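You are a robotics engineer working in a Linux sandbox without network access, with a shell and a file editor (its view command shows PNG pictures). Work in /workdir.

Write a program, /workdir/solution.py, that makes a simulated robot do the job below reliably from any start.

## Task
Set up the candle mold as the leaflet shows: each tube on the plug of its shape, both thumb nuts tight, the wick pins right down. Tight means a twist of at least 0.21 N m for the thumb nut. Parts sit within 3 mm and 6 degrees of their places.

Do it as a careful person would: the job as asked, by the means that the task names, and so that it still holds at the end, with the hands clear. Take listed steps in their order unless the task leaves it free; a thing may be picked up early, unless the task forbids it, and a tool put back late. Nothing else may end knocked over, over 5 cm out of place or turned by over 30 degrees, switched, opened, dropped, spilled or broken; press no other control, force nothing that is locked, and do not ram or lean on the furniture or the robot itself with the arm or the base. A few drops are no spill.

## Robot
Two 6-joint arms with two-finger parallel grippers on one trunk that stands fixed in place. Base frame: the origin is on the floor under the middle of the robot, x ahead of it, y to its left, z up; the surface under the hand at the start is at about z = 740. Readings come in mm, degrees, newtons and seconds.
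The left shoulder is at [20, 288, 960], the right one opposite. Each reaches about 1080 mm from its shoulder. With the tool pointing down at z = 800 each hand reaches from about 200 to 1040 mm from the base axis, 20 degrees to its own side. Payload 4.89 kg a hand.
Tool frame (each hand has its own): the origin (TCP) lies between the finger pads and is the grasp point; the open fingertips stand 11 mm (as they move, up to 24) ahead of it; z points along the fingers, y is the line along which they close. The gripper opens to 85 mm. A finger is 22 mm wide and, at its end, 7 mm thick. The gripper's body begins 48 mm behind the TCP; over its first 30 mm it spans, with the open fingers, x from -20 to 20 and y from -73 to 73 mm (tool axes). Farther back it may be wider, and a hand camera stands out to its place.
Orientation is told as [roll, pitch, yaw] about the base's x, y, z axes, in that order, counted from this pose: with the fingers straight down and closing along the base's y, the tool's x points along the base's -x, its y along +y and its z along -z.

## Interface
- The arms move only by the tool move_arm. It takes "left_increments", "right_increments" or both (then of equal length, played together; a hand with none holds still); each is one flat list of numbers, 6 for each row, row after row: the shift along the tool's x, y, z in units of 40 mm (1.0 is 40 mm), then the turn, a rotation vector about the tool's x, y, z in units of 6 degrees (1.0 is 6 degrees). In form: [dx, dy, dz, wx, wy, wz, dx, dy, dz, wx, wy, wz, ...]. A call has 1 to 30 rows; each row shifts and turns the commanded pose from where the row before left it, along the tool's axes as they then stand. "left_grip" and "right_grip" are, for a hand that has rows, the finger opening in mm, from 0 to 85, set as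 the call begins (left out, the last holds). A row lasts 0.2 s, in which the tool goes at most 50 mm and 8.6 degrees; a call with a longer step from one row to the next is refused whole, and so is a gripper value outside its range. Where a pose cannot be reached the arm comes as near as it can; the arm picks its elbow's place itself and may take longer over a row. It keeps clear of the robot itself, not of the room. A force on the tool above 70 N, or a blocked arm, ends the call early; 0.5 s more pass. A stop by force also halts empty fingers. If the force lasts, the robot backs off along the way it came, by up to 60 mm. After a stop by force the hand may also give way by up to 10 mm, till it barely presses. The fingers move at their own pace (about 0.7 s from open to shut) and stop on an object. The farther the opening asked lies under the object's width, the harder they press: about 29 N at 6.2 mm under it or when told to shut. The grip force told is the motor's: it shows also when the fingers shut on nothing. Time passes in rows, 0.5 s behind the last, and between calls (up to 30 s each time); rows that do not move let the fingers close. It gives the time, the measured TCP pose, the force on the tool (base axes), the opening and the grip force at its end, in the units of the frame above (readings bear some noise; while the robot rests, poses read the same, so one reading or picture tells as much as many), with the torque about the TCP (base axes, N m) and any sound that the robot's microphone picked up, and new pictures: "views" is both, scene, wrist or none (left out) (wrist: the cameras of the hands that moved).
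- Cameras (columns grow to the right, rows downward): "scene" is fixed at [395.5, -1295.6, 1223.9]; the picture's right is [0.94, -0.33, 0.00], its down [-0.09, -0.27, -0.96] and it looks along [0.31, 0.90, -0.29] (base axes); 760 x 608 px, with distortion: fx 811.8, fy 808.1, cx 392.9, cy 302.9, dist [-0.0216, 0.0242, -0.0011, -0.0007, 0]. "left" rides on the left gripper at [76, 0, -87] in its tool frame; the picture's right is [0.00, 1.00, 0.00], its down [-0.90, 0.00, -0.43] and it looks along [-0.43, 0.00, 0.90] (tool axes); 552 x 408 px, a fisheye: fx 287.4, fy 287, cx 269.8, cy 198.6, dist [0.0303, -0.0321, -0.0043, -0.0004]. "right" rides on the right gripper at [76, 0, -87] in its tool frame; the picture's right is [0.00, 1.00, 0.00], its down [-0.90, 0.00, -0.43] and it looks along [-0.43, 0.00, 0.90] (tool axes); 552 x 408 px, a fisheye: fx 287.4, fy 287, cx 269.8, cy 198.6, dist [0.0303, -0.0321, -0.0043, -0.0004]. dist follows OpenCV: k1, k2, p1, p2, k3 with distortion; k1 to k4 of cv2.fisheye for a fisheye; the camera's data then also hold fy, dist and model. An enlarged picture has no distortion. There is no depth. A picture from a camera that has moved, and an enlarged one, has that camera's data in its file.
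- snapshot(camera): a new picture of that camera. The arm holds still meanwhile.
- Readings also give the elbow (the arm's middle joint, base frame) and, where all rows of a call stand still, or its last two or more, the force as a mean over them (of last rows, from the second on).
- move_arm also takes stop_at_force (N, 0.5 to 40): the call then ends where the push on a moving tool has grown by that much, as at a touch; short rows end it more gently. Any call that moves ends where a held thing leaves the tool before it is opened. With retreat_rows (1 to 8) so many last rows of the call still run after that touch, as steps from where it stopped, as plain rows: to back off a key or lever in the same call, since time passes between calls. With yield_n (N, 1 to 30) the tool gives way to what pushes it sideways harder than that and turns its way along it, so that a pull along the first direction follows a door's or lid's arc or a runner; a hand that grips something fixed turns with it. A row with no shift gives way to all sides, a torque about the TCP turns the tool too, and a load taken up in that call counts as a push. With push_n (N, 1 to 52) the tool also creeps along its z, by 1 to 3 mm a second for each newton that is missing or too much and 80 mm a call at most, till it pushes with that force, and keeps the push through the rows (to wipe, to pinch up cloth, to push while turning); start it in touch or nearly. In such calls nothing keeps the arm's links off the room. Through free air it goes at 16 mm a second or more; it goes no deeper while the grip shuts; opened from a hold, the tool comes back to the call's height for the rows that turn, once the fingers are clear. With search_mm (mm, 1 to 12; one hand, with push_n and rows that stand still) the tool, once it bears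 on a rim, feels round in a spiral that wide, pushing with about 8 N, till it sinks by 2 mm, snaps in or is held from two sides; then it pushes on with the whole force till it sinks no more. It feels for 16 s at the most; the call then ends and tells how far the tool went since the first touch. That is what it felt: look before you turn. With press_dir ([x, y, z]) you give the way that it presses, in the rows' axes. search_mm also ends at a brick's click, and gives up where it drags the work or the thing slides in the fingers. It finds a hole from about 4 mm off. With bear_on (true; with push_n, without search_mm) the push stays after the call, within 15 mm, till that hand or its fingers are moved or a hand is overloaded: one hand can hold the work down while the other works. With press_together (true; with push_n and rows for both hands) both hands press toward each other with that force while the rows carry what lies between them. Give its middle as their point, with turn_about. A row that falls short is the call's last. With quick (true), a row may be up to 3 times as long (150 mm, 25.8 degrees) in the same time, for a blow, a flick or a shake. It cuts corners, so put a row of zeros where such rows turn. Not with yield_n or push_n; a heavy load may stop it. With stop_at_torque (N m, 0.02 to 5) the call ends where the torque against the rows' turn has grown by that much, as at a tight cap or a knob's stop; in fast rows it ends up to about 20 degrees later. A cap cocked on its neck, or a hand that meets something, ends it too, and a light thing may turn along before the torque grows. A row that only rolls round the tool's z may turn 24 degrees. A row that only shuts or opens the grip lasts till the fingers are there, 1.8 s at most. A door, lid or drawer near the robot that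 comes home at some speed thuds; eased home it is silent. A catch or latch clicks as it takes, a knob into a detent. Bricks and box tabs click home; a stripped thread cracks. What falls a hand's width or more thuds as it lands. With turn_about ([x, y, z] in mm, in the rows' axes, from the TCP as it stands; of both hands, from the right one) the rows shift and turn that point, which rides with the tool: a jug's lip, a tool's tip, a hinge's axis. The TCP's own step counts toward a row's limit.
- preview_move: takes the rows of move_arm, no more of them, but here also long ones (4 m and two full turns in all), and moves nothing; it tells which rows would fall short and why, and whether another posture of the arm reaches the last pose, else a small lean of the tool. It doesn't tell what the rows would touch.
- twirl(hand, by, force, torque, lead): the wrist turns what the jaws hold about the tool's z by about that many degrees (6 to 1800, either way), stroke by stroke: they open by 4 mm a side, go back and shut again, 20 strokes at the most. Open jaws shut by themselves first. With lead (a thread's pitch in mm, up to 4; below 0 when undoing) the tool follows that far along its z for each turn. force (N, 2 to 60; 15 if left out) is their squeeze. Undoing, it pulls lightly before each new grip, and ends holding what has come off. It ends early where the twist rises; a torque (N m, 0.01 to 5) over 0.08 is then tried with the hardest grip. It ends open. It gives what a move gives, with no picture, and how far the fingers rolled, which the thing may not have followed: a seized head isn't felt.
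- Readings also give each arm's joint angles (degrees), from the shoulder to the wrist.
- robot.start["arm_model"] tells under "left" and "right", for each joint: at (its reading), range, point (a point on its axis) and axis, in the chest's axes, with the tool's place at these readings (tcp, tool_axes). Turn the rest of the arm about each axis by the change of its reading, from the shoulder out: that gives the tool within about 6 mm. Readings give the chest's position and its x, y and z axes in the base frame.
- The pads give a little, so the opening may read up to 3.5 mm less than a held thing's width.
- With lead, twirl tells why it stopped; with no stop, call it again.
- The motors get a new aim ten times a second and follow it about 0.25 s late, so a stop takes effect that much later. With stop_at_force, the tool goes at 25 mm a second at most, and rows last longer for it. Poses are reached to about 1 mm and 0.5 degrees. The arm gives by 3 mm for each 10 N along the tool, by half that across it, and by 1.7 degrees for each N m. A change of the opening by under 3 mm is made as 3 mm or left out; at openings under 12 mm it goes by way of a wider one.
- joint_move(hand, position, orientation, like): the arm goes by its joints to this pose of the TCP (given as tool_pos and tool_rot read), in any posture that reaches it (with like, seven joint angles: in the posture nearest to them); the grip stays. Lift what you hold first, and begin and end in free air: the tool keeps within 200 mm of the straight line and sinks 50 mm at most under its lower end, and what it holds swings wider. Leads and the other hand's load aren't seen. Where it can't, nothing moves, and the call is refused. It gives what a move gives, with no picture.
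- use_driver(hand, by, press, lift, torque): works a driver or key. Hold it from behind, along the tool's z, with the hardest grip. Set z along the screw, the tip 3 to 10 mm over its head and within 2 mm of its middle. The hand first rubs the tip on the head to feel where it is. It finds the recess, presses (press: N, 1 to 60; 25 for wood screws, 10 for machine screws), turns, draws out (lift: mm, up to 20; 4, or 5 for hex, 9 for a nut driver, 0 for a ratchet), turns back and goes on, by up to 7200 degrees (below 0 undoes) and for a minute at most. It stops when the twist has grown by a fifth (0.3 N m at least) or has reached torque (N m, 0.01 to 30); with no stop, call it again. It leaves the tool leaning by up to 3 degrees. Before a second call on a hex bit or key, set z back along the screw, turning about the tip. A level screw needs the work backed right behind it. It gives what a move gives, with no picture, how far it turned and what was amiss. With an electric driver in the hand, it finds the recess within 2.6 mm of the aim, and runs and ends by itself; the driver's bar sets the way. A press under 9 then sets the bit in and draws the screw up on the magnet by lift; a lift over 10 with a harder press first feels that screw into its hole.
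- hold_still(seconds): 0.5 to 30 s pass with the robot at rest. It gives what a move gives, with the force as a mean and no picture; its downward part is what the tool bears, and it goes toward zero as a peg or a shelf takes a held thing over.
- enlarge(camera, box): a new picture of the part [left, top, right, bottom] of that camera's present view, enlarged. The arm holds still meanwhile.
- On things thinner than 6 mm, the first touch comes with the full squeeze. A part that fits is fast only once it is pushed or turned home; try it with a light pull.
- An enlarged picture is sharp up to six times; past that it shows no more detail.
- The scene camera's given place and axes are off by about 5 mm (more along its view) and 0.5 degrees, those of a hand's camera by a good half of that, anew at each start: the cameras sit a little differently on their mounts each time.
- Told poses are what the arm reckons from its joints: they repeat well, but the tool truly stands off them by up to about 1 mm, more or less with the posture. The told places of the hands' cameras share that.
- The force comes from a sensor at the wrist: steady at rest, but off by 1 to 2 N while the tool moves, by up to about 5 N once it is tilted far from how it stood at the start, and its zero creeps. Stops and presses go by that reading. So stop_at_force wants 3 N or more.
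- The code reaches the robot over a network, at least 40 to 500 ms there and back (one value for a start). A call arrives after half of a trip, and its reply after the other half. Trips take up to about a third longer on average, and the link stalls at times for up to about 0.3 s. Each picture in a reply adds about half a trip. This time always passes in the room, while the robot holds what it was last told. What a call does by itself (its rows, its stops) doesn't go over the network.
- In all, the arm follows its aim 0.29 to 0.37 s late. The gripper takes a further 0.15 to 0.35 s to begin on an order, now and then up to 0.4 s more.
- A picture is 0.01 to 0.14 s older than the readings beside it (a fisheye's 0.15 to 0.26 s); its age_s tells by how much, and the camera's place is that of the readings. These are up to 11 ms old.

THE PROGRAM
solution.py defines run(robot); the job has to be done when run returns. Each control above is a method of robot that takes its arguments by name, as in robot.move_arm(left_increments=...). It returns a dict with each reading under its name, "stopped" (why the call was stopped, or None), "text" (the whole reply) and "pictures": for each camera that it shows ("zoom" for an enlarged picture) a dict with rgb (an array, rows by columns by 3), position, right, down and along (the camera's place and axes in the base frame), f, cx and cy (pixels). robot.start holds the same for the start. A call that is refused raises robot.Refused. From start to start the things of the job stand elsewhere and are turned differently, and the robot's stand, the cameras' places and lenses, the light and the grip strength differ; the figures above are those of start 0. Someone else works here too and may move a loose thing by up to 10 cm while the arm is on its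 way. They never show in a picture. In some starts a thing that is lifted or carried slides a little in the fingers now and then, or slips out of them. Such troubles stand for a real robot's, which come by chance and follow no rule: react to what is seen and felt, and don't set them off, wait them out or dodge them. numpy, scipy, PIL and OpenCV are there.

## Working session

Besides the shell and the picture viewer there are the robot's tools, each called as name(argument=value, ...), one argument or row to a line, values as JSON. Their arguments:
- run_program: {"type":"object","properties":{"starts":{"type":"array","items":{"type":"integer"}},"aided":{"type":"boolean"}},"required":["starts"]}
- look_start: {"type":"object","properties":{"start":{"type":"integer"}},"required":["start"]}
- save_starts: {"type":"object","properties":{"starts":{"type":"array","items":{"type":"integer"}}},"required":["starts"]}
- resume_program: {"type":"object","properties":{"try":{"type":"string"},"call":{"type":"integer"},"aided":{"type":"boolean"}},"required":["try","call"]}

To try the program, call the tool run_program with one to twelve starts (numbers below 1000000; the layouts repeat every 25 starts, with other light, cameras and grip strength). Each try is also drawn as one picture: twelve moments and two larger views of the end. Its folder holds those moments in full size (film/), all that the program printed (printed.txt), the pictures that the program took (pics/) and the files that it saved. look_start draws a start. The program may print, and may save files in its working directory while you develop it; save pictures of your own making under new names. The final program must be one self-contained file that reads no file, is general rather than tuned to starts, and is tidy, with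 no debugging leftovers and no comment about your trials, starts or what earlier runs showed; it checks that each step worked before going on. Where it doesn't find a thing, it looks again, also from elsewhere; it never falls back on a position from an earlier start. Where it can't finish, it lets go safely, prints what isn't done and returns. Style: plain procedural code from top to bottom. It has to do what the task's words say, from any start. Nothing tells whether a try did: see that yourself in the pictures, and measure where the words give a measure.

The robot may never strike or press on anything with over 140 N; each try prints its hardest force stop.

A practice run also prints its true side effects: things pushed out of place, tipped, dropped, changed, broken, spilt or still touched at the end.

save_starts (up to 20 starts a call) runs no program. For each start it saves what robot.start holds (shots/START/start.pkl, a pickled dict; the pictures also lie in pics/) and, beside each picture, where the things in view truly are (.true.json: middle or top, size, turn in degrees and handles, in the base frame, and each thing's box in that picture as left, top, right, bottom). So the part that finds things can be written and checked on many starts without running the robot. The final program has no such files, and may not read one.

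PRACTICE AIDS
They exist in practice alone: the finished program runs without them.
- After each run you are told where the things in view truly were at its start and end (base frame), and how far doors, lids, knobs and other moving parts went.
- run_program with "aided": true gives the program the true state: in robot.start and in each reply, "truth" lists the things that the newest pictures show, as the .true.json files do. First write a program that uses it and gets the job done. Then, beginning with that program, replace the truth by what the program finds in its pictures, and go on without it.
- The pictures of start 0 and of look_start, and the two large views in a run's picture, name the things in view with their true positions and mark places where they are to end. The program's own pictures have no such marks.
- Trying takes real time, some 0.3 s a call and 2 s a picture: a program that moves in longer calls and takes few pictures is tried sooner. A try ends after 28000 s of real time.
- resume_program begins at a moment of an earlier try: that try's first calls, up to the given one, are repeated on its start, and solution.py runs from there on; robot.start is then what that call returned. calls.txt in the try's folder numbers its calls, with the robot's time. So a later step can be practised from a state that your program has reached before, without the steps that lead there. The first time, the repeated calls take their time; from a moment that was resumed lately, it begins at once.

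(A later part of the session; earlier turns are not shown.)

View /workdir/v/s.jpg

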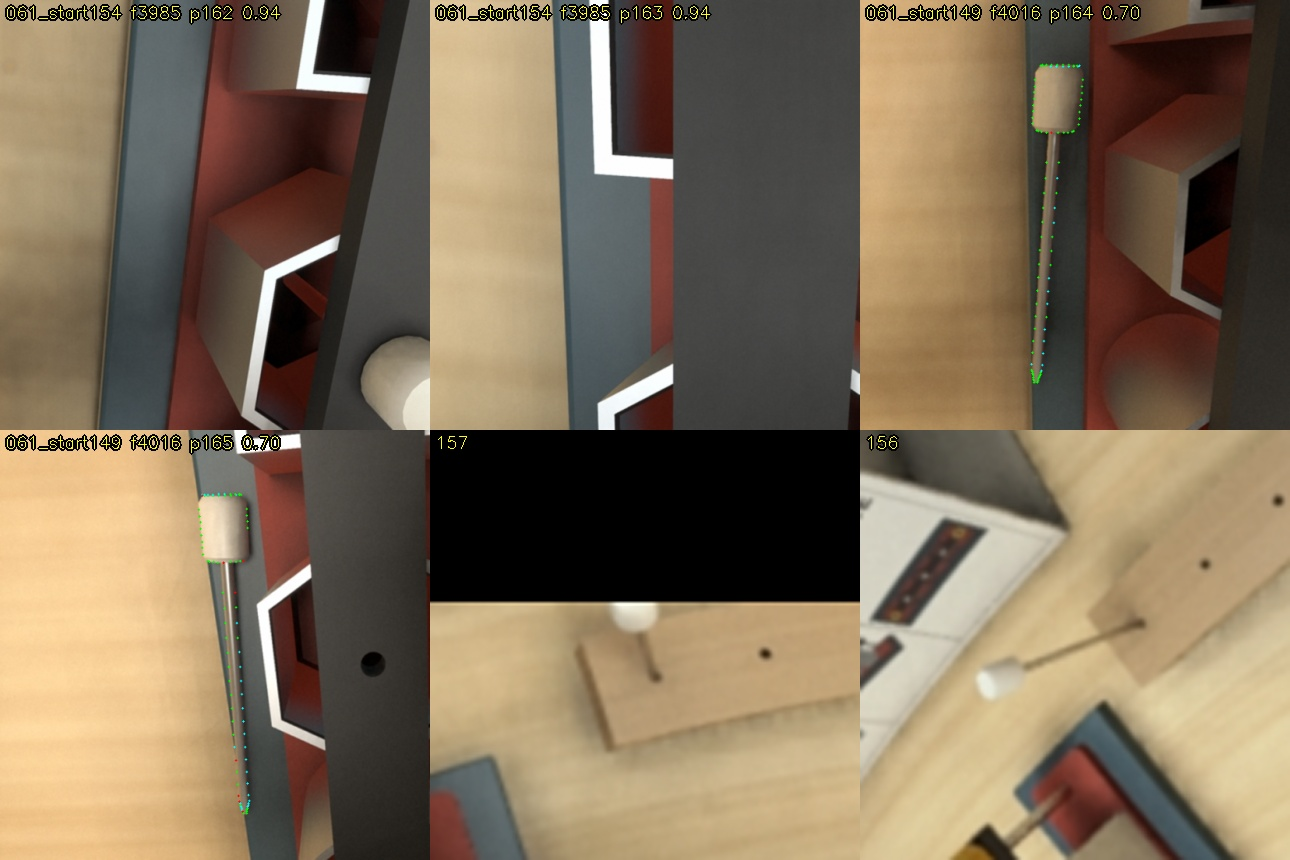

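```bash
cd /workdir; wc -l src/*.py; cat src/60_look.py
```

```text
   20 src/10_head.py
   99 src/20_geom.py
  161 src/30_parts.py
  319 src/40_vision.py
  190 src/50_arm.py
  320 src/60_look.py
  274 src/70_plan.py
  418 src/80_job.py
 1801 total

# ---------------------------------------------------------------- looking for parts and measuring them

STATIONS = (("right", 660, -480, 0), ("right", 660, -150, 0), ("right", 850, -450, 150), ("right", 840, -130, 165),
            ("left", 660, 170, 0), ("left", 845, 150, -165))
LEAST_SHARE = {"base": 0.45, "seal": 0.33, "bar": 0.45, "nut": 0.45, "pin": 0.35, **dict.fromkeys(TUBES, 0.44)}


def edge_points(kind, pose, eye):
    return apply(pose, outline(kind, apply(inv(pose), eye))[0])


def shown(view, kind, pose):
    """The share of a part's outline that a view takes in."""
    return in_sight(view, edge_points(kind, pose, view.camera[:3, 3]), 6).mean()


def best_views(views, kind, pose):
    """Up to three views that show a part well, the fullest and nearest first."""
    def merit(view):
        return shown(view, kind, pose) ** 3 / norm(view.camera[:3, 3] - pose[:3, 3]) ** 2
    views = sorted(views, key=merit, reverse=True)
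    return [view for view in views[:3] if merit(view) >= 0.45 * merit(views[0])]


def stack_blocks(base_pose):
    """The blocks of the parts on the mold, for any pose of the base."""
    shift = base_pose @ inv(state.base.pose)
    return [block for part in state.parts if part.where == "mold" for block in solids(part.kind, shift @ part.pose)]


def middle_of(kind, pose):
    """A part's frame, shifted to the middle of the zone where it is gripped."""
    return pose @ frame((0, 0, np.mean(GRIP_ZONE[kind]) if kind in GRIP_ZONE else 0))


def slack_of(kind, pose):
    """How far a rough pose of a part may be off, along and about the part's axes."""
    if kind in (*PLATES, "base"):
        return {"seal": (12, 8, 8, 6, 4, 3), "bar": (14, 8, 5, 2, 4, 3), "base": (10, 10, 3, 0.5, 0.5, 3)}[kind]
    spin = 10 if SIDES.get(kind) else 0.01
    if lean_of(pose) > 45:
        return (5, 2, 6, 10 if kind == "pin" else 2, 10, spin / 5)
    if pose[2, 3] > TABLE + 20:
        return (6, 6, 5, 4, 4, spin)
    return (6, 6, 2, 1.5, 1.5, spin) if kind == "pin" else (6, 6, 2, 0.4, 0.4, spin)


def recognise(views, kind, groups):
    """Of each group of guesses, the one that fits the pictures best; the best match of all comes first."""
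    found = []
    for guesses in groups:
        chosen = best_views(views, kind, guesses[0])
        screens = stack_blocks(guesses[0]) if kind == "base" else ()

        def refit(pose, among):
            return fit(kind, pose, among, slack_of(kind, pose), 10, middle_of(kind, pose), screens)

        match = max((refit(guess, chosen[:1]) for guess in guesses), key=lambda match: match.support)
        chosen = best_views(views, kind, match.pose)
        if kind == "pin" and fallen(match.pose):
            match = refit(match.pose, chosen)
        match.share = np.mean([fit(kind, match.pose, [view], (5, 5, 4, 1, 0.5, 1), 8, screens=screens).share
                               for view in chosen])
        found.append(match)
    return sorted(found, key=lambda match: -match.share)


def within_reach(hand, tool, spare=8):
    """The tool pose, drawn toward the arm as far as is needed to reach it."""
    while posture(hand, tool).spare < spare:
        tool = frame(outward_of(hand, tool) * -5) @ tool
    return frame((0, min(0, SIDE_LIMIT - posture(hand, tool).wrist[:, 1].max()), 0)) @ tool


def survey():
    """Pictures of the whole work area; each survey looks from other places than the one before."""
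    shift = frame(((0, 0, 0), (-50, 60, 30), (30, -70, 0), (-110, -40, 60))[state.surveys % 4])
    state.surveys += 1
    views = {hand: [] for hand in HANDS}
    for hand, x, y, yaw in STATIONS:
        station = within_reach(hand, shift @ pointing_down(x, y, 1050, yaw))
        travel(hand, station, grip=None if state.held[hand] else 85)
        views[hand].append(snapshot(hand))
        views[hand][-1].screens += load_blocks(hand, tool_of(hand))
    return views


def calibrate(hand):
    """Find where the camera truly sits on the hand, by looking at the base while the hand turns and shifts."""
    centre = within_reach(hand, pointing_down(*state.base.pose[:2, 3], 1000))
    straight = centre @ frame(turn=(0, 0, -posture(hand, centre).last_joint))
    views = []
    for turn, shift in ((-115, 0), (115, 0), (0, 0), (0, 100)):
        travel(hand, straight @ frame((shift, 0, 0), (0, 0, turn)))
        views.append(close_view(hand, edge_points("base", state.base.pose, tool_of(hand)[:3, 3]), 15))
    match = fit("base", level(state.base.pose), views, (8, 8, 0.05, 0.3, 0.3, 1.5), 12,
                mount_slack=(3, 3, 3, 0.4, 0.4, 0.4))
    if match.share < 0.5:
        raise Trouble("the base is not where it was seen")
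    state.mount[hand] = match.mount @ state.mount[hand]
    state.base.pose = match.pose


def screens_for(hand, tool, target):
    """What may hide a part from the hand camera: the load and the other parts."""
    blocks = load_blocks(hand, tool)
    for part in state.parts:
        if part.where == "mold" and (target.where != "mold" or part.order > target.order):
            blocks += solids(part.kind, part.pose)
    return [(pose, half + 1) for pose, half in blocks]


def shift_mold(shift):
    for part in (state.base, *state.parts):
        if part.where == "mold":
            part.pose = shift @ part.pose


def viewpoint(hand, kind, pose, near, probes, target):
    """The tool pose, turned like `near` and not far from it, whose picture pins down some points of a part best."""
    def doubt(tool):
        view = lens_view(hand, tool, gap_of(hand))
        eye = view.camera[:3, 3]
        points, tangent = outline(kind, apply(inv(pose), eye))[:2]
        points, tangent = apply(pose, points), tangent @ pose[:3, :3].T
        seen = in_sight(view, points, 12, screens_for(hand, tool, target))
        edges = SimpleNamespace(points=points[seen], across=unit(np.cross(points - eye, tangent))[seen])
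        terms = motion_terms(edges, pose) * (1000 / norm(edges.points - eye, axis=1))[:, None]
        spread = inv(terms.T @ terms + 0.01 * np.eye(6))
        ends = SimpleNamespace(points=np.repeat(probes, 3, axis=0), across=np.tile(np.eye(3), (len(probes), 1)))
        levers = motion_terms(ends, pose)
        return np.sqrt(np.trace(levers @ spread @ levers.T) / len(probes)) + 0.001 * norm(tool - near)
    options = [frame(pose[:3, :3] @ (x, y, z)) @ aloft(hand, near)
               for x in (-80, -40, 0, 40, 80) for y in (-70, -35, 0, 35, 70) for z in (0, 50)]
    return min((tool for tool in options if reachable(hand, tool)), key=doubt, default=aloft(hand, near))


def look_at(hand, kind, guesses, margin=8.0, screens=()):
    """An enlarged picture that takes in a part at any of these poses."""
    eye = lens_view(hand, tool_of(hand), 0).camera[:3, 3]
    return close_view(hand, np.vstack([edge_points(kind, guess, eye) for guess in guesses]), margin, screens)


def to_point(view, pose):
    """A held pin's pose, swung about its head as far as the picture shows that its rod goes on.

    Seen from the side, the shading of the rod tapers like the point and may be mistaken for it.
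    """
    head = frame(middle_of("pin", pose)[:3, 3])
    aside = np.cross(pose[:3, 2], unit((pose - view.camera)[:3, 3]))
    if norm(aside) < 0.5:
        return pose
    swings = np.array([head @ frame(turn=unit(aside) * angle) @ inv(head) @ pose for angle in np.arange(0, 16, 0.1)])
    points = swings[:, :3, 3]
    strips = sample(view.image, project(view, points[:, None] + np.outer((-2.5, 2.5, -0.7, 0, 0.7), unit(aside))))
    ridge = np.sum((strips[:, 2:] - strips[:, :1]) * (strips[:, 2:] - strips[:, 1:2]), axis=2).max(axis=1)
    on_rod = (ridge > 35 ** 2) & in_sight(view, points)
    return swings[np.cumsum(on_rod - 0.7).argmax()]


def best_fit(kind, guesses, views, slack=None, reach=8, about=None, screens=()):
    """Fit a part to close pictures, beginning with each of the guesses till one leads to a clear match."""
    look = "bar over mold" if kind == "bar" and guesses[0][2, 3] > TABLE + 60 else kind
    matches = []
    for guess in guesses:
        doubt, pivot = (slack, about) if slack else (slack_of(kind, guess), middle_of(kind, guess))
        for scale in (1.0, 0.5):
            matches.append(fit(look, guess, views, np.multiply(doubt, scale), reach * scale, pivot, screens))
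            if kind in PLATES and lean_of(guess) < 45:
                # The long sides of a plate match even where it is shifted along them.
                matches[-1].share *= ramp(matches[-1].firmness, -0.04, 0.1)
        if max(match.share for match in matches) > 0.75:
            break
    match = max(matches, key=lambda match: match.share)
    if kind == "whole pin":
        match.pose = to_point(views[0], match.pose)
    return match


def measure(hand, kind, guess, slack, reach, screens=(), margin=8.0):
    return best_fit(kind, [guess], [look_at(hand, kind, [guess], margin, screens)], slack, reach, screens=screens)


def stances(kind, pose):
    """The ways in which a part may truly lie that seems to be at a pose."""
    middle = middle_of(kind, pose)
    if kind in PLATES:
        ways = [pose, level(pose), raised(level(pose), REST_HEIGHT)]
        if kind == "seal":
            ways += [pose @ END_FOR_END, pose @ TURNED_OVER, pose @ TURNED_OVER @ END_FOR_END]
        else:
            ways.append(level(pose) @ ON_ITS_SIDE)
        return [way @ frame((shift, 0, 0)) for shift in sorted(range(-88, 89, 22), key=abs) for way in ways]
    if kind == "nut":
        return [pose, *nut_stances(frame(middle[:3, 3] - UP * np.interp(pose[2, 2], (-1, 0, 1), (6, 14, 10))))]
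    if kind == "pin" and fallen(pose):
        return [raised(middle @ frame(turn=(pitch, 0, 0)) @ inv(middle) @ pose, height)
                for height in (0, -6, 6) for pitch in (0, -10, 10)]
    return [pose]


def measure_loose(hand, part, hover):
    """Measure a part before it is taken: from just above, or from two sides if it has fallen or was missed."""
    kind, guesses = part.kind, stances(part.kind, part.pose)
    middle, views, places = middle_of(kind, part.pose)[:3, 3], [], [hover]
    if fallen(part.pose) or part.failed:
        centre = apply(solids(kind, part.pose)[0][0], (0, 0, 0))
        above = pointing_down(*centre, np.degrees(np.arctan2(-hover[0, 1], hover[1, 1])))
        places = [within_reach(hand, aloft(hand, above @ frame((-30, side, 0)))) for side in (-35, 35)]
    part.where = "lost"
    state.misses.append(middle)
    for place in places:
        travel(hand, place, grip=WIDTH[kind] + 25)
        screens = screens_for(hand, place, part)
        views.append(look_at(hand, kind, guesses, screens=screens))
    match = best_fit(kind, guesses, views, screens=screens)
    if match.share < (0.33 if len(views) > 1 else 0.48 if kind in PLATES else 0.4):
        raise Trouble(f"the {NAMES[kind]} is not where it was seen")
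    part.pose, part.where = match.pose, "table"
    state.misses.pop()


def measure_target(hand, target, near, probes):
    """Measure the base, or the bar on it, from close to the tool pose that will work on it."""
    shift_mold(level(state.base.pose) @ inv(state.base.pose))
    travel(hand, viewpoint(hand, target.kind, target.pose, near, probes, target))
    match = measure(hand, target.kind, target.pose, (4, 4, 0.5, 0.15, 0.15, 1.5), 8,
                    screens=screens_for(hand, tool_of(hand), target))
    if match.share < 0.4:
        state.stale = True
        raise Trouble(f"the {NAMES[target.kind]} is not where it was seen")
    shift_mold(match.pose @ inv(target.pose))


def squash_of(part):
    """The scaling of a held part: the rubber seal gives to the width between the fingers."""
    return np.diag([1, gap_of(part.hand) / WIDTH["seal"] if part.kind == "seal" else 1, 1, 1])


def measure_load(hand):
    """Measure how the part sits in the fingers, as it may have slid or tipped in them, and hand back the picture."""
    part, tool = state.held[hand], tool_of(hand)
    squashed = squash_of(part)
    floor, top = GRIP_ZONE[part.kind]
    guesses = [raised(tool @ frame(turn=(0, tip, 0)), -slide) @ part.in_hand @ squashed
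               for tip in (0, -5, 5) for slide in np.arange(0, top - floor, 5)]
    kind = "whole pin" if part.kind == "pin" else part.kind
    view, slack = look_at(hand, kind, guesses), (3, 1, 3, 3, 3, 1)
    match = best_fit(kind, guesses, [view], slack, 6, about=tool)
    if kind in PLATES and match.share < 0.5:
        shifted = [match.pose @ frame((shift, 0, 0)) for shift in sorted(range(-90, 91, 10), key=abs)]
        match = best_fit(kind, shifted, [view], slack, 6, about=tool)
    if match.share < 0.3:
        raise Trouble(f"the {NAMES[part.kind]} is not in the fingers as it should be")
    part.in_hand = inv(tool) @ match.pose @ inv(squashed)
    return view


def find_base(views):
    matches = recognise(views, "base", upright_guesses(views, "base") + [[state.base.pose]] * bool(state.calibrated))
    if not matches or matches[0].share < LEAST_SHARE["base"]:
        raise Trouble("the base is not to be seen")
    pose = matches[0].pose
    flip = pose[:3, 0] @ state.base.pose[:3, 0] < 0
    shift_mold(level(pose @ frame(turn=(0, 0, 180 * flip))) @ inv(state.base.pose))


def guesses_for(views, alike):
    """Groups of poses at which to look for some loose parts of one kind, more of them once one has gone astray."""
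    kind = alike[0].kind
    groups = upright_guesses(views, kind)
    if state.surveys > 1:
        groups += [[part.pose] for part in alike] + [[hole] for hole in state.pin_holes if kind == "pin"]
        if any(part.where == "lost" or fallen(part.pose) for part in alike):
            groups += fallen_guesses(views, kind)
            groups += [[place_of(part, spin, SEAT[kind]) for spin in (0, 180)] for part in alike]
    return groups


def takes_up(part, point):
    """Whether a part leaves no room for another one's middle at a point."""
    return (min(distance_to(block, point) for block in solids(part.kind, part.pose)) < 1
            or part.kind in ("pin", "nut") and norm(middle_of(part.kind, part.pose)[:3, 3] - point) < 19)


def find_loose_parts(views):
    """Give each loose part the best match of its kind that no other part explains."""
    loose, ranked = [part for part in state.parts if part.where in ("table", "lost")], []
    for kind in dict.fromkeys(part.kind for part in loose):
        for match in recognise(views, kind, guesses_for(views, [part for part in loose if part.kind == kind])):
            middle = middle_of(kind, match.pose)[:3, 3]
            if match.share > LEAST_SHARE[kind]:
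                ranked.append((match.share - sum(0.15 for miss in state.misses if norm(miss - middle) < 12),
                               kind, match.pose, middle))
    for part in loose:
        part.where = "lost"
    for _, kind, pose, middle in sorted(ranked, key=lambda entry: -entry[0]):
        wanted = [part for part in loose if part.kind == kind and part.where == "lost"]
        if wanted and not any(takes_up(part, middle) for part in state.parts if part.where in ("table", "mold")):
            part = min(wanted, key=lambda part: norm((part.pose - pose)[:3, 3]))
            part.pose, part.where = pose, "table"


def find_parts():
    """Survey the table and bring the places of the base and of all loose parts up to date."""
    views = survey()
    find_base(views["right"] + views["left"])
    for hand in reversed(HANDS):
        if hand not in state.calibrated:
            calibrate(hand)
            state.calibrated.add(hand)
            views[hand] = [remounted(view, state.mount[hand]) for view in views[hand]]
    find_loose_parts(views["right"] + views["left"])
    state.room = free_room(views["right"] + views["left"])
    for part in state.parts:
        if part.kind == "pin" and part.where == "table" and not fallen(part.pose) and part.pose[2, 3] < TABLE + 12:
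            if all(norm((hole - part.pose)[:3, 3]) > 20 for hole in state.pin_holes):
                state.pin_holes.append(part.pose)
    state.stale = False
```

```bash
cd /workdir; cat src/80_job.py
```

```text
# ---------------------------------------------------------------- taking parts and putting them in place

def holds(hand, part):
    give = 25 if part.kind == "seal" else 3.5
    return state.readings[f"{hand}_grasp_force"] > 1.5 and -3.5 < part.width - gap_of(hand) < give


def plan_grip(part, hands):
    plan = choose_grip(part, hands)
    if np.isinf(plan.cost):
        part.where = "lost"
        state.misses.append(middle_of(part.kind, part.pose)[:3, 3])
        raise Trouble(f"the {NAMES[part.kind]} is out of reach")
    return plan


def sweep(part, hand, start):
    """Push a leaning plate sideways, so that it lies down; one that stands on edge tips only if the push rises."""
    across = level(part.pose)[:3, 1]
    way = across * np.sign(across @ (part.pose - start)[:3, 3])
    travel(hand, start, grip=0)
    move(hand, frame(55 * way + 30 * UP * (lean_of(part.pose) > 60)) @ start, step=10, stop_at_force=10)
    part.where = "lost"


def rise(hand):
    """Draw the load straight up.  One that has caught on something is put back rather than dragged off with it."""
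    part, start = state.held[hand], tool_of(hand)
    heights = np.arange(aloft(hand, start)[2, 3] - start[2, 3], 0, -5)
    goal = next((raised(start, height) for height in heights if reachable(hand, raised(start, height), 1)), start)
    stopped = move(hand, goal, step=8, stop_at_force=6)
    if stopped and holds(hand, part):
        lower(hand, start[2, 3] - 8, 12)
        part.pose, part.where = tool_of(hand) @ part.in_hand, "table"
        release(part)
    return stopped


def take(part):
    """Measure a part, close the fingers on it, lift it and look how it sits in them."""
    plan, seemed = plan_grip(part, HANDS), part.pose
    measure_loose(plan.hand, part, raised(part.pose @ plan.grip, 55))
    change = inv(seemed) @ part.pose
    if fallen(part.pose) or norm(turn_of(change)) > 20 or norm(change[:3, 3]) > 20:
        plan = plan_grip(part, [plan.hand])
    hand, grip, width = plan.hand, plan.grip, plan.width
    part.width = width
    tool = part.pose @ grip
    part.failed.append(grip)
    if not width:
        sweep(part, hand, tool)
        raise Trouble(f"the {NAMES[part.kind]} does not lie flat")
    travel(hand, raised(tool, 38), grip=opening(width))
    blocked = lower(hand, tool[2, 3], 5) > (7 if part.kind in TUBES else 2.5)
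    if not blocked:
        set_gap(hand, 0)
    if blocked or not holds(hand, part):
        set_gap(hand, opening(width))
        raise Trouble(f"the fingers did not close on the {NAMES[part.kind]}")
    part.in_hand, part.hand, part.where, part.tries = inv(grip), hand, "hand", 0
    if part.kind in TUBES and slant_of(part.in_hand) > 90:
        other_end_up = frame((0, 0, TUBE_HEIGHT), (180, 0, 0))
        part.pose, part.in_hand = part.pose @ other_end_up, part.in_hand @ other_end_up
    state.held[hand] = part
    if part.kind in PLATES and norm((part.pose - state.base.pose)[:2, 3]) < 10:
        # A plate that sits askew on the studs comes free once it is level.
        move(hand, standing(*part.pose[:3, 3], yaw_of(part.pose)) @ grip, turn=1, stop_at_force=10)
    lift(hand, 8)
    if rise(hand):
        raise Trouble(f"the {NAMES[part.kind]} did not come up")
    travel(hand, aloft(hand, tool_of(hand)))
    measure_load(hand)
    on_tips = tips_on(part.kind, part.in_hand) > GRIP_ZONE[part.kind][0] + 4
    if part.kind in PLATES and on_tips and len(part.failed) == 1:
        lay_down(part, back=True)
        raise Trouble(f"the {NAMES[part.kind]} has slid to the fingertips")
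    part.failed = []


def release(part):
    state.held[part.hand] = None
    set_gap(part.hand, opening(part.width))
    lift(part.hand, 40)


def lay_down(part, back=False):
    """Set the held part on the table, on a free spot or back where it came from, and let go once it rests."""
    hand = part.hand
    tool = choose_spot(part) if may_be_laid(part.kind, part.in_hand) and not back else part.pose @ inv(part.in_hand)
    travel(hand, raised(tool, 25))
    lower(hand, tool[2, 3] - 8, 4)
    part.pose, part.where = tool_of(hand) @ part.in_hand, "table"
    release(part)


def hand_over(seal):
    """Hold the upturned seal on end and let the other hand take it from the side of the plugs."""
    giver, taker, held_at = seal.hand, OTHER[seal.hand], inv(seal.in_hand)
    facing_taker = frame((540, 0, 1070), (-90 if taker == "left" else 90, 0, 0))
    stand = min((facing_taker @ standing(0, 0, 0, end) for end in (-90, 90)), key=lambda stand: (stand @ held_at)[2, 2])
    beside = -25 * np.sign(apply(held_at, (0, 0, fingertip(seal.width)))[0])
    grip = min((raised(grip_on("seal", beside, spin, 45), -4) for spin in spins("seal")),
               key=lambda grip: (stand @ grip)[2, 2])
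    travel(giver, raised(tool_of(giver), stand[2, 3] - tool_of(giver)[2, 3]))
    stopped = move(giver, stand @ held_at, step=25, turn=6, rest=1)
    if not stopped:
        stopped = move(taker, stand @ grip @ frame((0, 0, -70)), step=25, turn=6, rest=1, grip=opening(seal.width))
    match = measure(taker, "seal", stand @ squash_of(seal), (5, 5, 5, 3, 3, 3), 8)
    if stopped or match.share < 0.3 or move(taker, match.pose @ inv(squash_of(seal)) @ grip, step=10, stop_at_force=6):
        raise Trouble("the seal could not be handed over")
    set_gap(taker, 0)
    if not holds(taker, seal):
        raise Trouble("the fingers did not close on the seal")
    seal.hand, seal.in_hand, state.held[giver], state.held[taker] = taker, inv(grip), None, seal
    set_gap(giver, 85)
    park(giver)
    measure_load(taker)


def wiggle(hand, radius, twist):
    """Circle and twist the load under a light push, so that it drops past the edge on which it has caught."""
    centre = tool_of(hand)
    goals = [frame(centre[:3, 3] + radius * np.array([np.cos(phase), np.sin(phase), 0]),
                   (0, 0, twist * np.sin(2 * phase))) @ frame(-centre[:3, 3]) @ centre
             for phase in np.linspace(0, 2 * np.pi, 25)[1:]]
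    move(hand, *goals, centre, push_n=4, press_dir=(-centre[2, :3]).tolist())


def true_up(part, spin):
    """Look how a plate on the studs has shifted in the fingers, and bring it level and in line with them again."""
    measure_load(part.hand)
    height = apply(inv(state.base.pose) @ tool_of(part.hand) @ part.in_hand, STUD_ENDS)[:, 2].max()
    move(part.hand, place_of(part, spin, height) @ inv(part.in_hand), turn=1, stop_at_force=8)


def feed_down(part, spin):
    """Lower the held part to its seat, working it past what it catches on."""
    hand, kind = part.hand, part.kind
    idle = force_on(hand)
    for radius in (0.8, 0.8, 0.8, 1.4, 1.4, 2.0) * (2 if kind in (*PLATES, "pin") else 1) + (None,):
        short = lower(hand, tool_to_seat(part, spin, part.in_hand)[2, 3] - 6, 5) - 6
        if not holds(hand, part):
            part.pose = raised(tool_of(hand) @ part.in_hand, -short)
            raise Trouble(f"the {NAMES[kind]} left the fingers")
        if short < {"bar": 2, "pin": 3}.get(kind, 4.5):
            return
        if not radius:
            break
        wiggle(hand, radius, 0.9 if kind in PLATES else 0)
        side_push = (force_on(hand) - idle)[:2]
        if kind in PLATES and holds(hand, part):
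            true_up(part, spin)
        elif kind == "pin" and norm(side_push) > 2:
            # A pin that is held beside its hole binds in it, and pushes the hand the way it has to go.
            move(hand, frame((*unit(side_push) * 1.5, 5)) @ tool_of(hand))
    raise Trouble(f"the {NAMES[kind]} did not go down")


def gauge_pin(part, place):
    """Measure a held pin against the bare table, and feel on the bar how far it stands out of the fingers."""
    hand, (along, across) = part.hand, state.base.pose[:3, :2].T
    hover = place @ inv(part.in_hand)
    along, across = along * np.sign(along @ -outward_of(hand, hover)), across * np.sign(across @ -hover[:3, 0])
    far, near = (raised(frame(across * aside) @ hover, 25) for aside in (70, -125))
    travel(hand, far if reachable(hand, far) else within_reach(hand, near, 3))
    view = measure_load(hand)
    beside = frame(along * 12) @ place @ inv(part.in_hand)
    travel(hand, raised(beside, 4))
    if lower(hand, beside[2, 3] - 18, 3, step=2) < 1:
        raise Trouble("the wick pin's point did not meet the bar")
    error = (tool_of(hand) @ part.in_hand)[2, 3] - state.base.pose[2, 3] - ENTRY["pin"]
    lift(hand, 8)
    guess = raised(view.tool @ part.in_hand, -error)
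    part.in_hand = inv(view.tool) @ best_fit("whole pin", [guess], [view], (4, 4, 0.3, 2, 2, 0.01), 6, guess).pose


def put(part, spin):
    """Lower the held part onto its place and let go of it there."""
    hand, kind = part.hand, part.kind
    probes = STUD_ENDS if kind in PLATES else np.zeros((1, 3))

    def tool_at(height):
        return place_of(part, spin, height) @ inv(part.in_hand)

    hover = ENTRY[kind] + 8
    target = next(other for other in state.parts if other.kind == "bar") if kind == "pin" else state.base
    measure_target(hand, target, tool_at(hover), apply(place_of(part, spin, hover), probes))
    if kind == "pin":
        gauge_pin(part, place_of(part, spin, hover))
    else:
        travel(hand, within_reach(hand, tool_at(hover + 25 * (kind in TUBES)), 3))
        measure_load(hand)
    settle(hand, tool_at(hover), apply(part.in_hand, probes))
    feed_down(part, spin)
    part.pose, part.where = place_of(part, spin, SEAT[kind]), "mold"
    release(part)


def inspect(part):
    """Look whether a part that was let go sits in its place."""
    hand = part.hand
    slack = (1, 1, 5, 0.5, 0.5, 0.01) if part.kind in ("pin", "nut") else (2, 2, 4, 3, 2, 2)
    match = measure(hand, part.kind, part.pose, slack, 6, screens=screens_for(hand, tool_of(hand), part))
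    offset = inv(part.pose) @ match.pose
    if match.share < 0.35:
        part.where = "lost"
    elif norm(offset[:3, 3]) > 3 or lean_of(offset) > (1.5 if part.kind in PLATES else 4):
        part.pose, part.where = match.pose, "table"
    if part.where != "mold":
        raise Trouble(f"the {NAMES[part.kind]} does not sit in its place")


def recover():
    """After a trouble: note what has left the fingers, and lift the hands clear."""
    for hand in HANDS:
        part = state.held[hand]
        if part and holds(hand, part):
            rise(hand)
        if state.held[hand] and not holds(hand, part):
            part.where, state.held[hand] = "lost", None
        if not state.held[hand] and state.readings[f"{hand}_grasp_force"] > 1.5:
            set_gap(hand, opening(gap_of(hand)))
        move(hand, aloft(hand, tool_of(hand)), step=10, turn=3)


def persist(step, *arguments):
    """Do a step; after a trouble get clear, look again where need be, and try anew."""
    for attempts_left in reversed(range(12)):
        try:
            if state.stale:
                find_parts()
            return step(*arguments)
        except Trouble:
            if not attempts_left:
                raise
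            recover()


def next_part(parts):
    """Of one step's parts, the first that is not yet in place; one that is hemmed in waits for the others."""
    waiting = [part for part in parts if part.where != "mold"]
    for part in waiting:
        if part.where == "hand":
            return part
    if any(part.where == "lost" for part in waiting):
        find_parts()
    seen = [part for part in waiting if part.where == "table"]
    if not seen:
        raise Trouble(f"a {NAMES[waiting[0].kind]} is not to be seen")
    return next((part for part in seen if choose_grip(part).cost < COLLISION), seen[0])


def install(parts):
    """Bring one more part to its place; one that has fallen over is first turned up again, grip by grip."""
    part = next_part(parts)
    for _ in range(4):
        if part.where == "table":
            take(part)
        if part.kind == "seal" and slant_of(part.in_hand) > 90:
            hand_over(part)
        spin = placing(part.hand, part, part.in_hand)[1]
        part.tries += 1
        if spin is not None and part.tries <= 3:
            put(part, spin)
            return inspect(part)
        lay_down(part)
    raise Trouble(f"the {NAMES[part.kind]} cannot be brought to its place")


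# ---------------------------------------------------------------- the thumb nuts

PITCH, NUT_SEAT = 1.25, SEAT["bar"] + BAR_HEIGHT
SNUG, TIGHT_ENOUGH, TIGHT = 0.12, 0.235, 0.32


def swing(hand, grip, angle, step, **options):
    """Turn the hand clockwise about the axis of the nut that it holds by this grip."""
    nut, before = inv(grip), tool_of(hand)
    if lean_of(grip) > 1:
        options["turn_about"], step = nut[:3, 3].tolist(), min(step, 8)
    count = int(np.ceil(abs(angle) / step))
    stopped = play(hand, [[0, 0, 0, *nut[:3, 2].round(6) * -angle / count]] * count, **options)
    if stopped and "torque" not in stopped:
        raise Trouble(stopped)
    return (turn_of(before @ inv(tool_of(hand)))[2] + 20) % 360 - 20, bool(stopped)


def twist_on(hand, nut):
    """The wrist's torque reading about a nut's axis."""
    lever = (tool_of(hand)[:3, 3] - nut.pose[:3, 3]) / 1000
    return state.readings[f"{hand}_torque"][2] + np.cross(lever, force_on(hand))[2]


def measure_nut(hand, nut):
    """Measure a nut on its stud, and tell how far it is from the bar."""
    match = measure(hand, "nut", nut.pose, (3, 3, 3, 0.3, 0.3, 0.01), 5, margin=10)
    if match.share < 0.4:
        state.stale = True
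        raise Trouble("a nut is not where it was seen")
    nut.pose = match.pose
    return nut.pose[2, 3] - state.base.pose[2, 3] - NUT_SEAT


def approach_nut(nut):
    hand, grip, stroke = choose_swing(nut)
    travel(hand, aloft(hand, standing(*nut.pose[:3, 3]) @ grip), grip=WIDTH["nut"] + PLAY)
    return hand, grip, stroke


def grasp_nut(hand, grip, nut):
    """Close the fingers on a nut, and tell the torque reading from just before."""
    start = standing(*nut.pose[:3, 3]) @ grip
    if tool_of(hand)[2, 3] > start[2, 3] + 8:
        move(hand, raised(start, 22), step=10, turn=3)
    settle(hand, start, inv(grip)[None, :3, 3])
    idle = twist_on(hand, nut)
    set_gap(hand, 0)
    if not holds(hand, nut):
        raise Trouble("the fingers did not close on a nut")
    return idle


def run_down(nut, clearance):
    """Screw a nut down till it is that near the bar, or snug on it."""
    hand, grip, stroke = approach_nut(nut)
    for _ in range(int(3000 / stroke) + 4):
        left_over = measure_nut(hand, nut)
        if clearance and left_over < clearance + 0.4:
            return lift(hand, 25)
        grasp_nut(hand, grip, nut)
        angle = min(stroke, (left_over - clearance) / PITCH * 360) if clearance else stroke
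        angle, resisted = swing(hand, grip, angle, 24, yield_n=3, stop_at_torque=SNUG)
        set_gap(hand, WIDTH["nut"] + 9)
        if resisted and left_over - angle / 360 * PITCH < 2:
            return lift(hand, 25)
        swing(hand, grip, -angle, 24)
    raise Trouble("a nut does not come down")


def tighten(nut):
    """Turn a nut on in short steps till it stands the full twist, or the fingers slip on it once it is tight enough."""
    hand, grip, stroke = approach_nut(nut)
    peak, step = 0.0, 13.0
    for _ in range(int(1000 / stroke) + 2):
        measure_nut(hand, nut)
        idle, angle, done = grasp_nut(hand, grip, nut), 0.0, False
        while not done and angle < stroke - 5:
            step = min(step, stroke - angle)
            swing(hand, grip, step, 16, yield_n=3)
            twist = twist_on(hand, nut) - idle
            angle, peak = angle + step, max(peak, twist)
            done = twist > TIGHT or (peak > TIGHT_ENOUGH and twist < peak - 0.15)
            step = np.clip((TIGHT_ENOUGH - peak) * 400, 13, 47)
        set_gap(hand, WIDTH["nut"] + 9)
        if done:
            return lift(hand, 25)
        swing(hand, grip, -angle, 24)
    raise Trouble("a nut does not get tight")


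def clamp(first, second):
    """Bring the nuts down and tighten them by turns, so that the bar stays level."""
    persist(run_down, first, 2)
    persist(run_down, second, 0)
    for nut in (first, second, first):
        persist(tighten, nut)


# ---------------------------------------------------------------- the job

def begin(robot):
    state.robot, state.readings = robot, dict(robot.start)
    state.mount = {hand: np.eye(4) for hand in HANDS}
    state.held = dict.fromkeys(HANDS)
    state.lens = {hand: make_view(robot.start["pictures"][hand], tool_of(hand), 85, np.eye(4)) for hand in HANDS}
    state.calibrated, state.surveys, state.stale = set(), 0, True
    state.pin_holes, state.misses = [], []
    state.base = SimpleNamespace(kind="base", order=0, where="mold", pose=np.eye(4))
    places = [("seal", 0), *((tube, 0) for tube in TUBES), ("bar", 0), ("nut", -STUD_X), ("nut", STUD_X),
              *(("pin", x) for x in PLUG_X.values())]
    state.parts = [SimpleNamespace(kind=kind, order=order, slot=slot, where="lost", pose=np.eye(4), failed=[],
                                   width=WIDTH[kind])
                   for order, (kind, slot) in enumerate(places, 1)]


def let_go():
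    """Put down whatever is still held, and take both hands clear of the work."""
    for hand in HANDS:
        try:
            recover()
            if state.held[hand]:
                lay_down(state.held[hand])
        except (Trouble, state.robot.Refused) as trouble:
            print(f"Could not put down what the {hand} hand holds: {trouble}")
    for hand in HANDS:
        park(hand)


def run(robot):
    begin(robot)
    seal, tubes, bar, nuts, pins = ([part for part in state.parts if part.kind in kinds]
                                    for kinds in (["seal"], TUBES, ["bar"], ["nut"], ["pin"]))
    tight = False
    try:
        for parts in (seal, tubes, bar, nuts):
            for _ in parts:
                persist(install, parts)
        clamp(*nuts)
        tight = True
        for _ in pins:
            persist(install, pins)
        print("The mold is set up.")
    except (Trouble, robot.Refused) as trouble:
        missing = ", ".join(NAMES[part.kind] for part in state.parts if part.where != "mold") or "nothing"
        print(f"Stopped: {trouble}. Not in place: {missing}. The thumb nuts are {'' if tight else 'not '}tight.")
    let_go()
```

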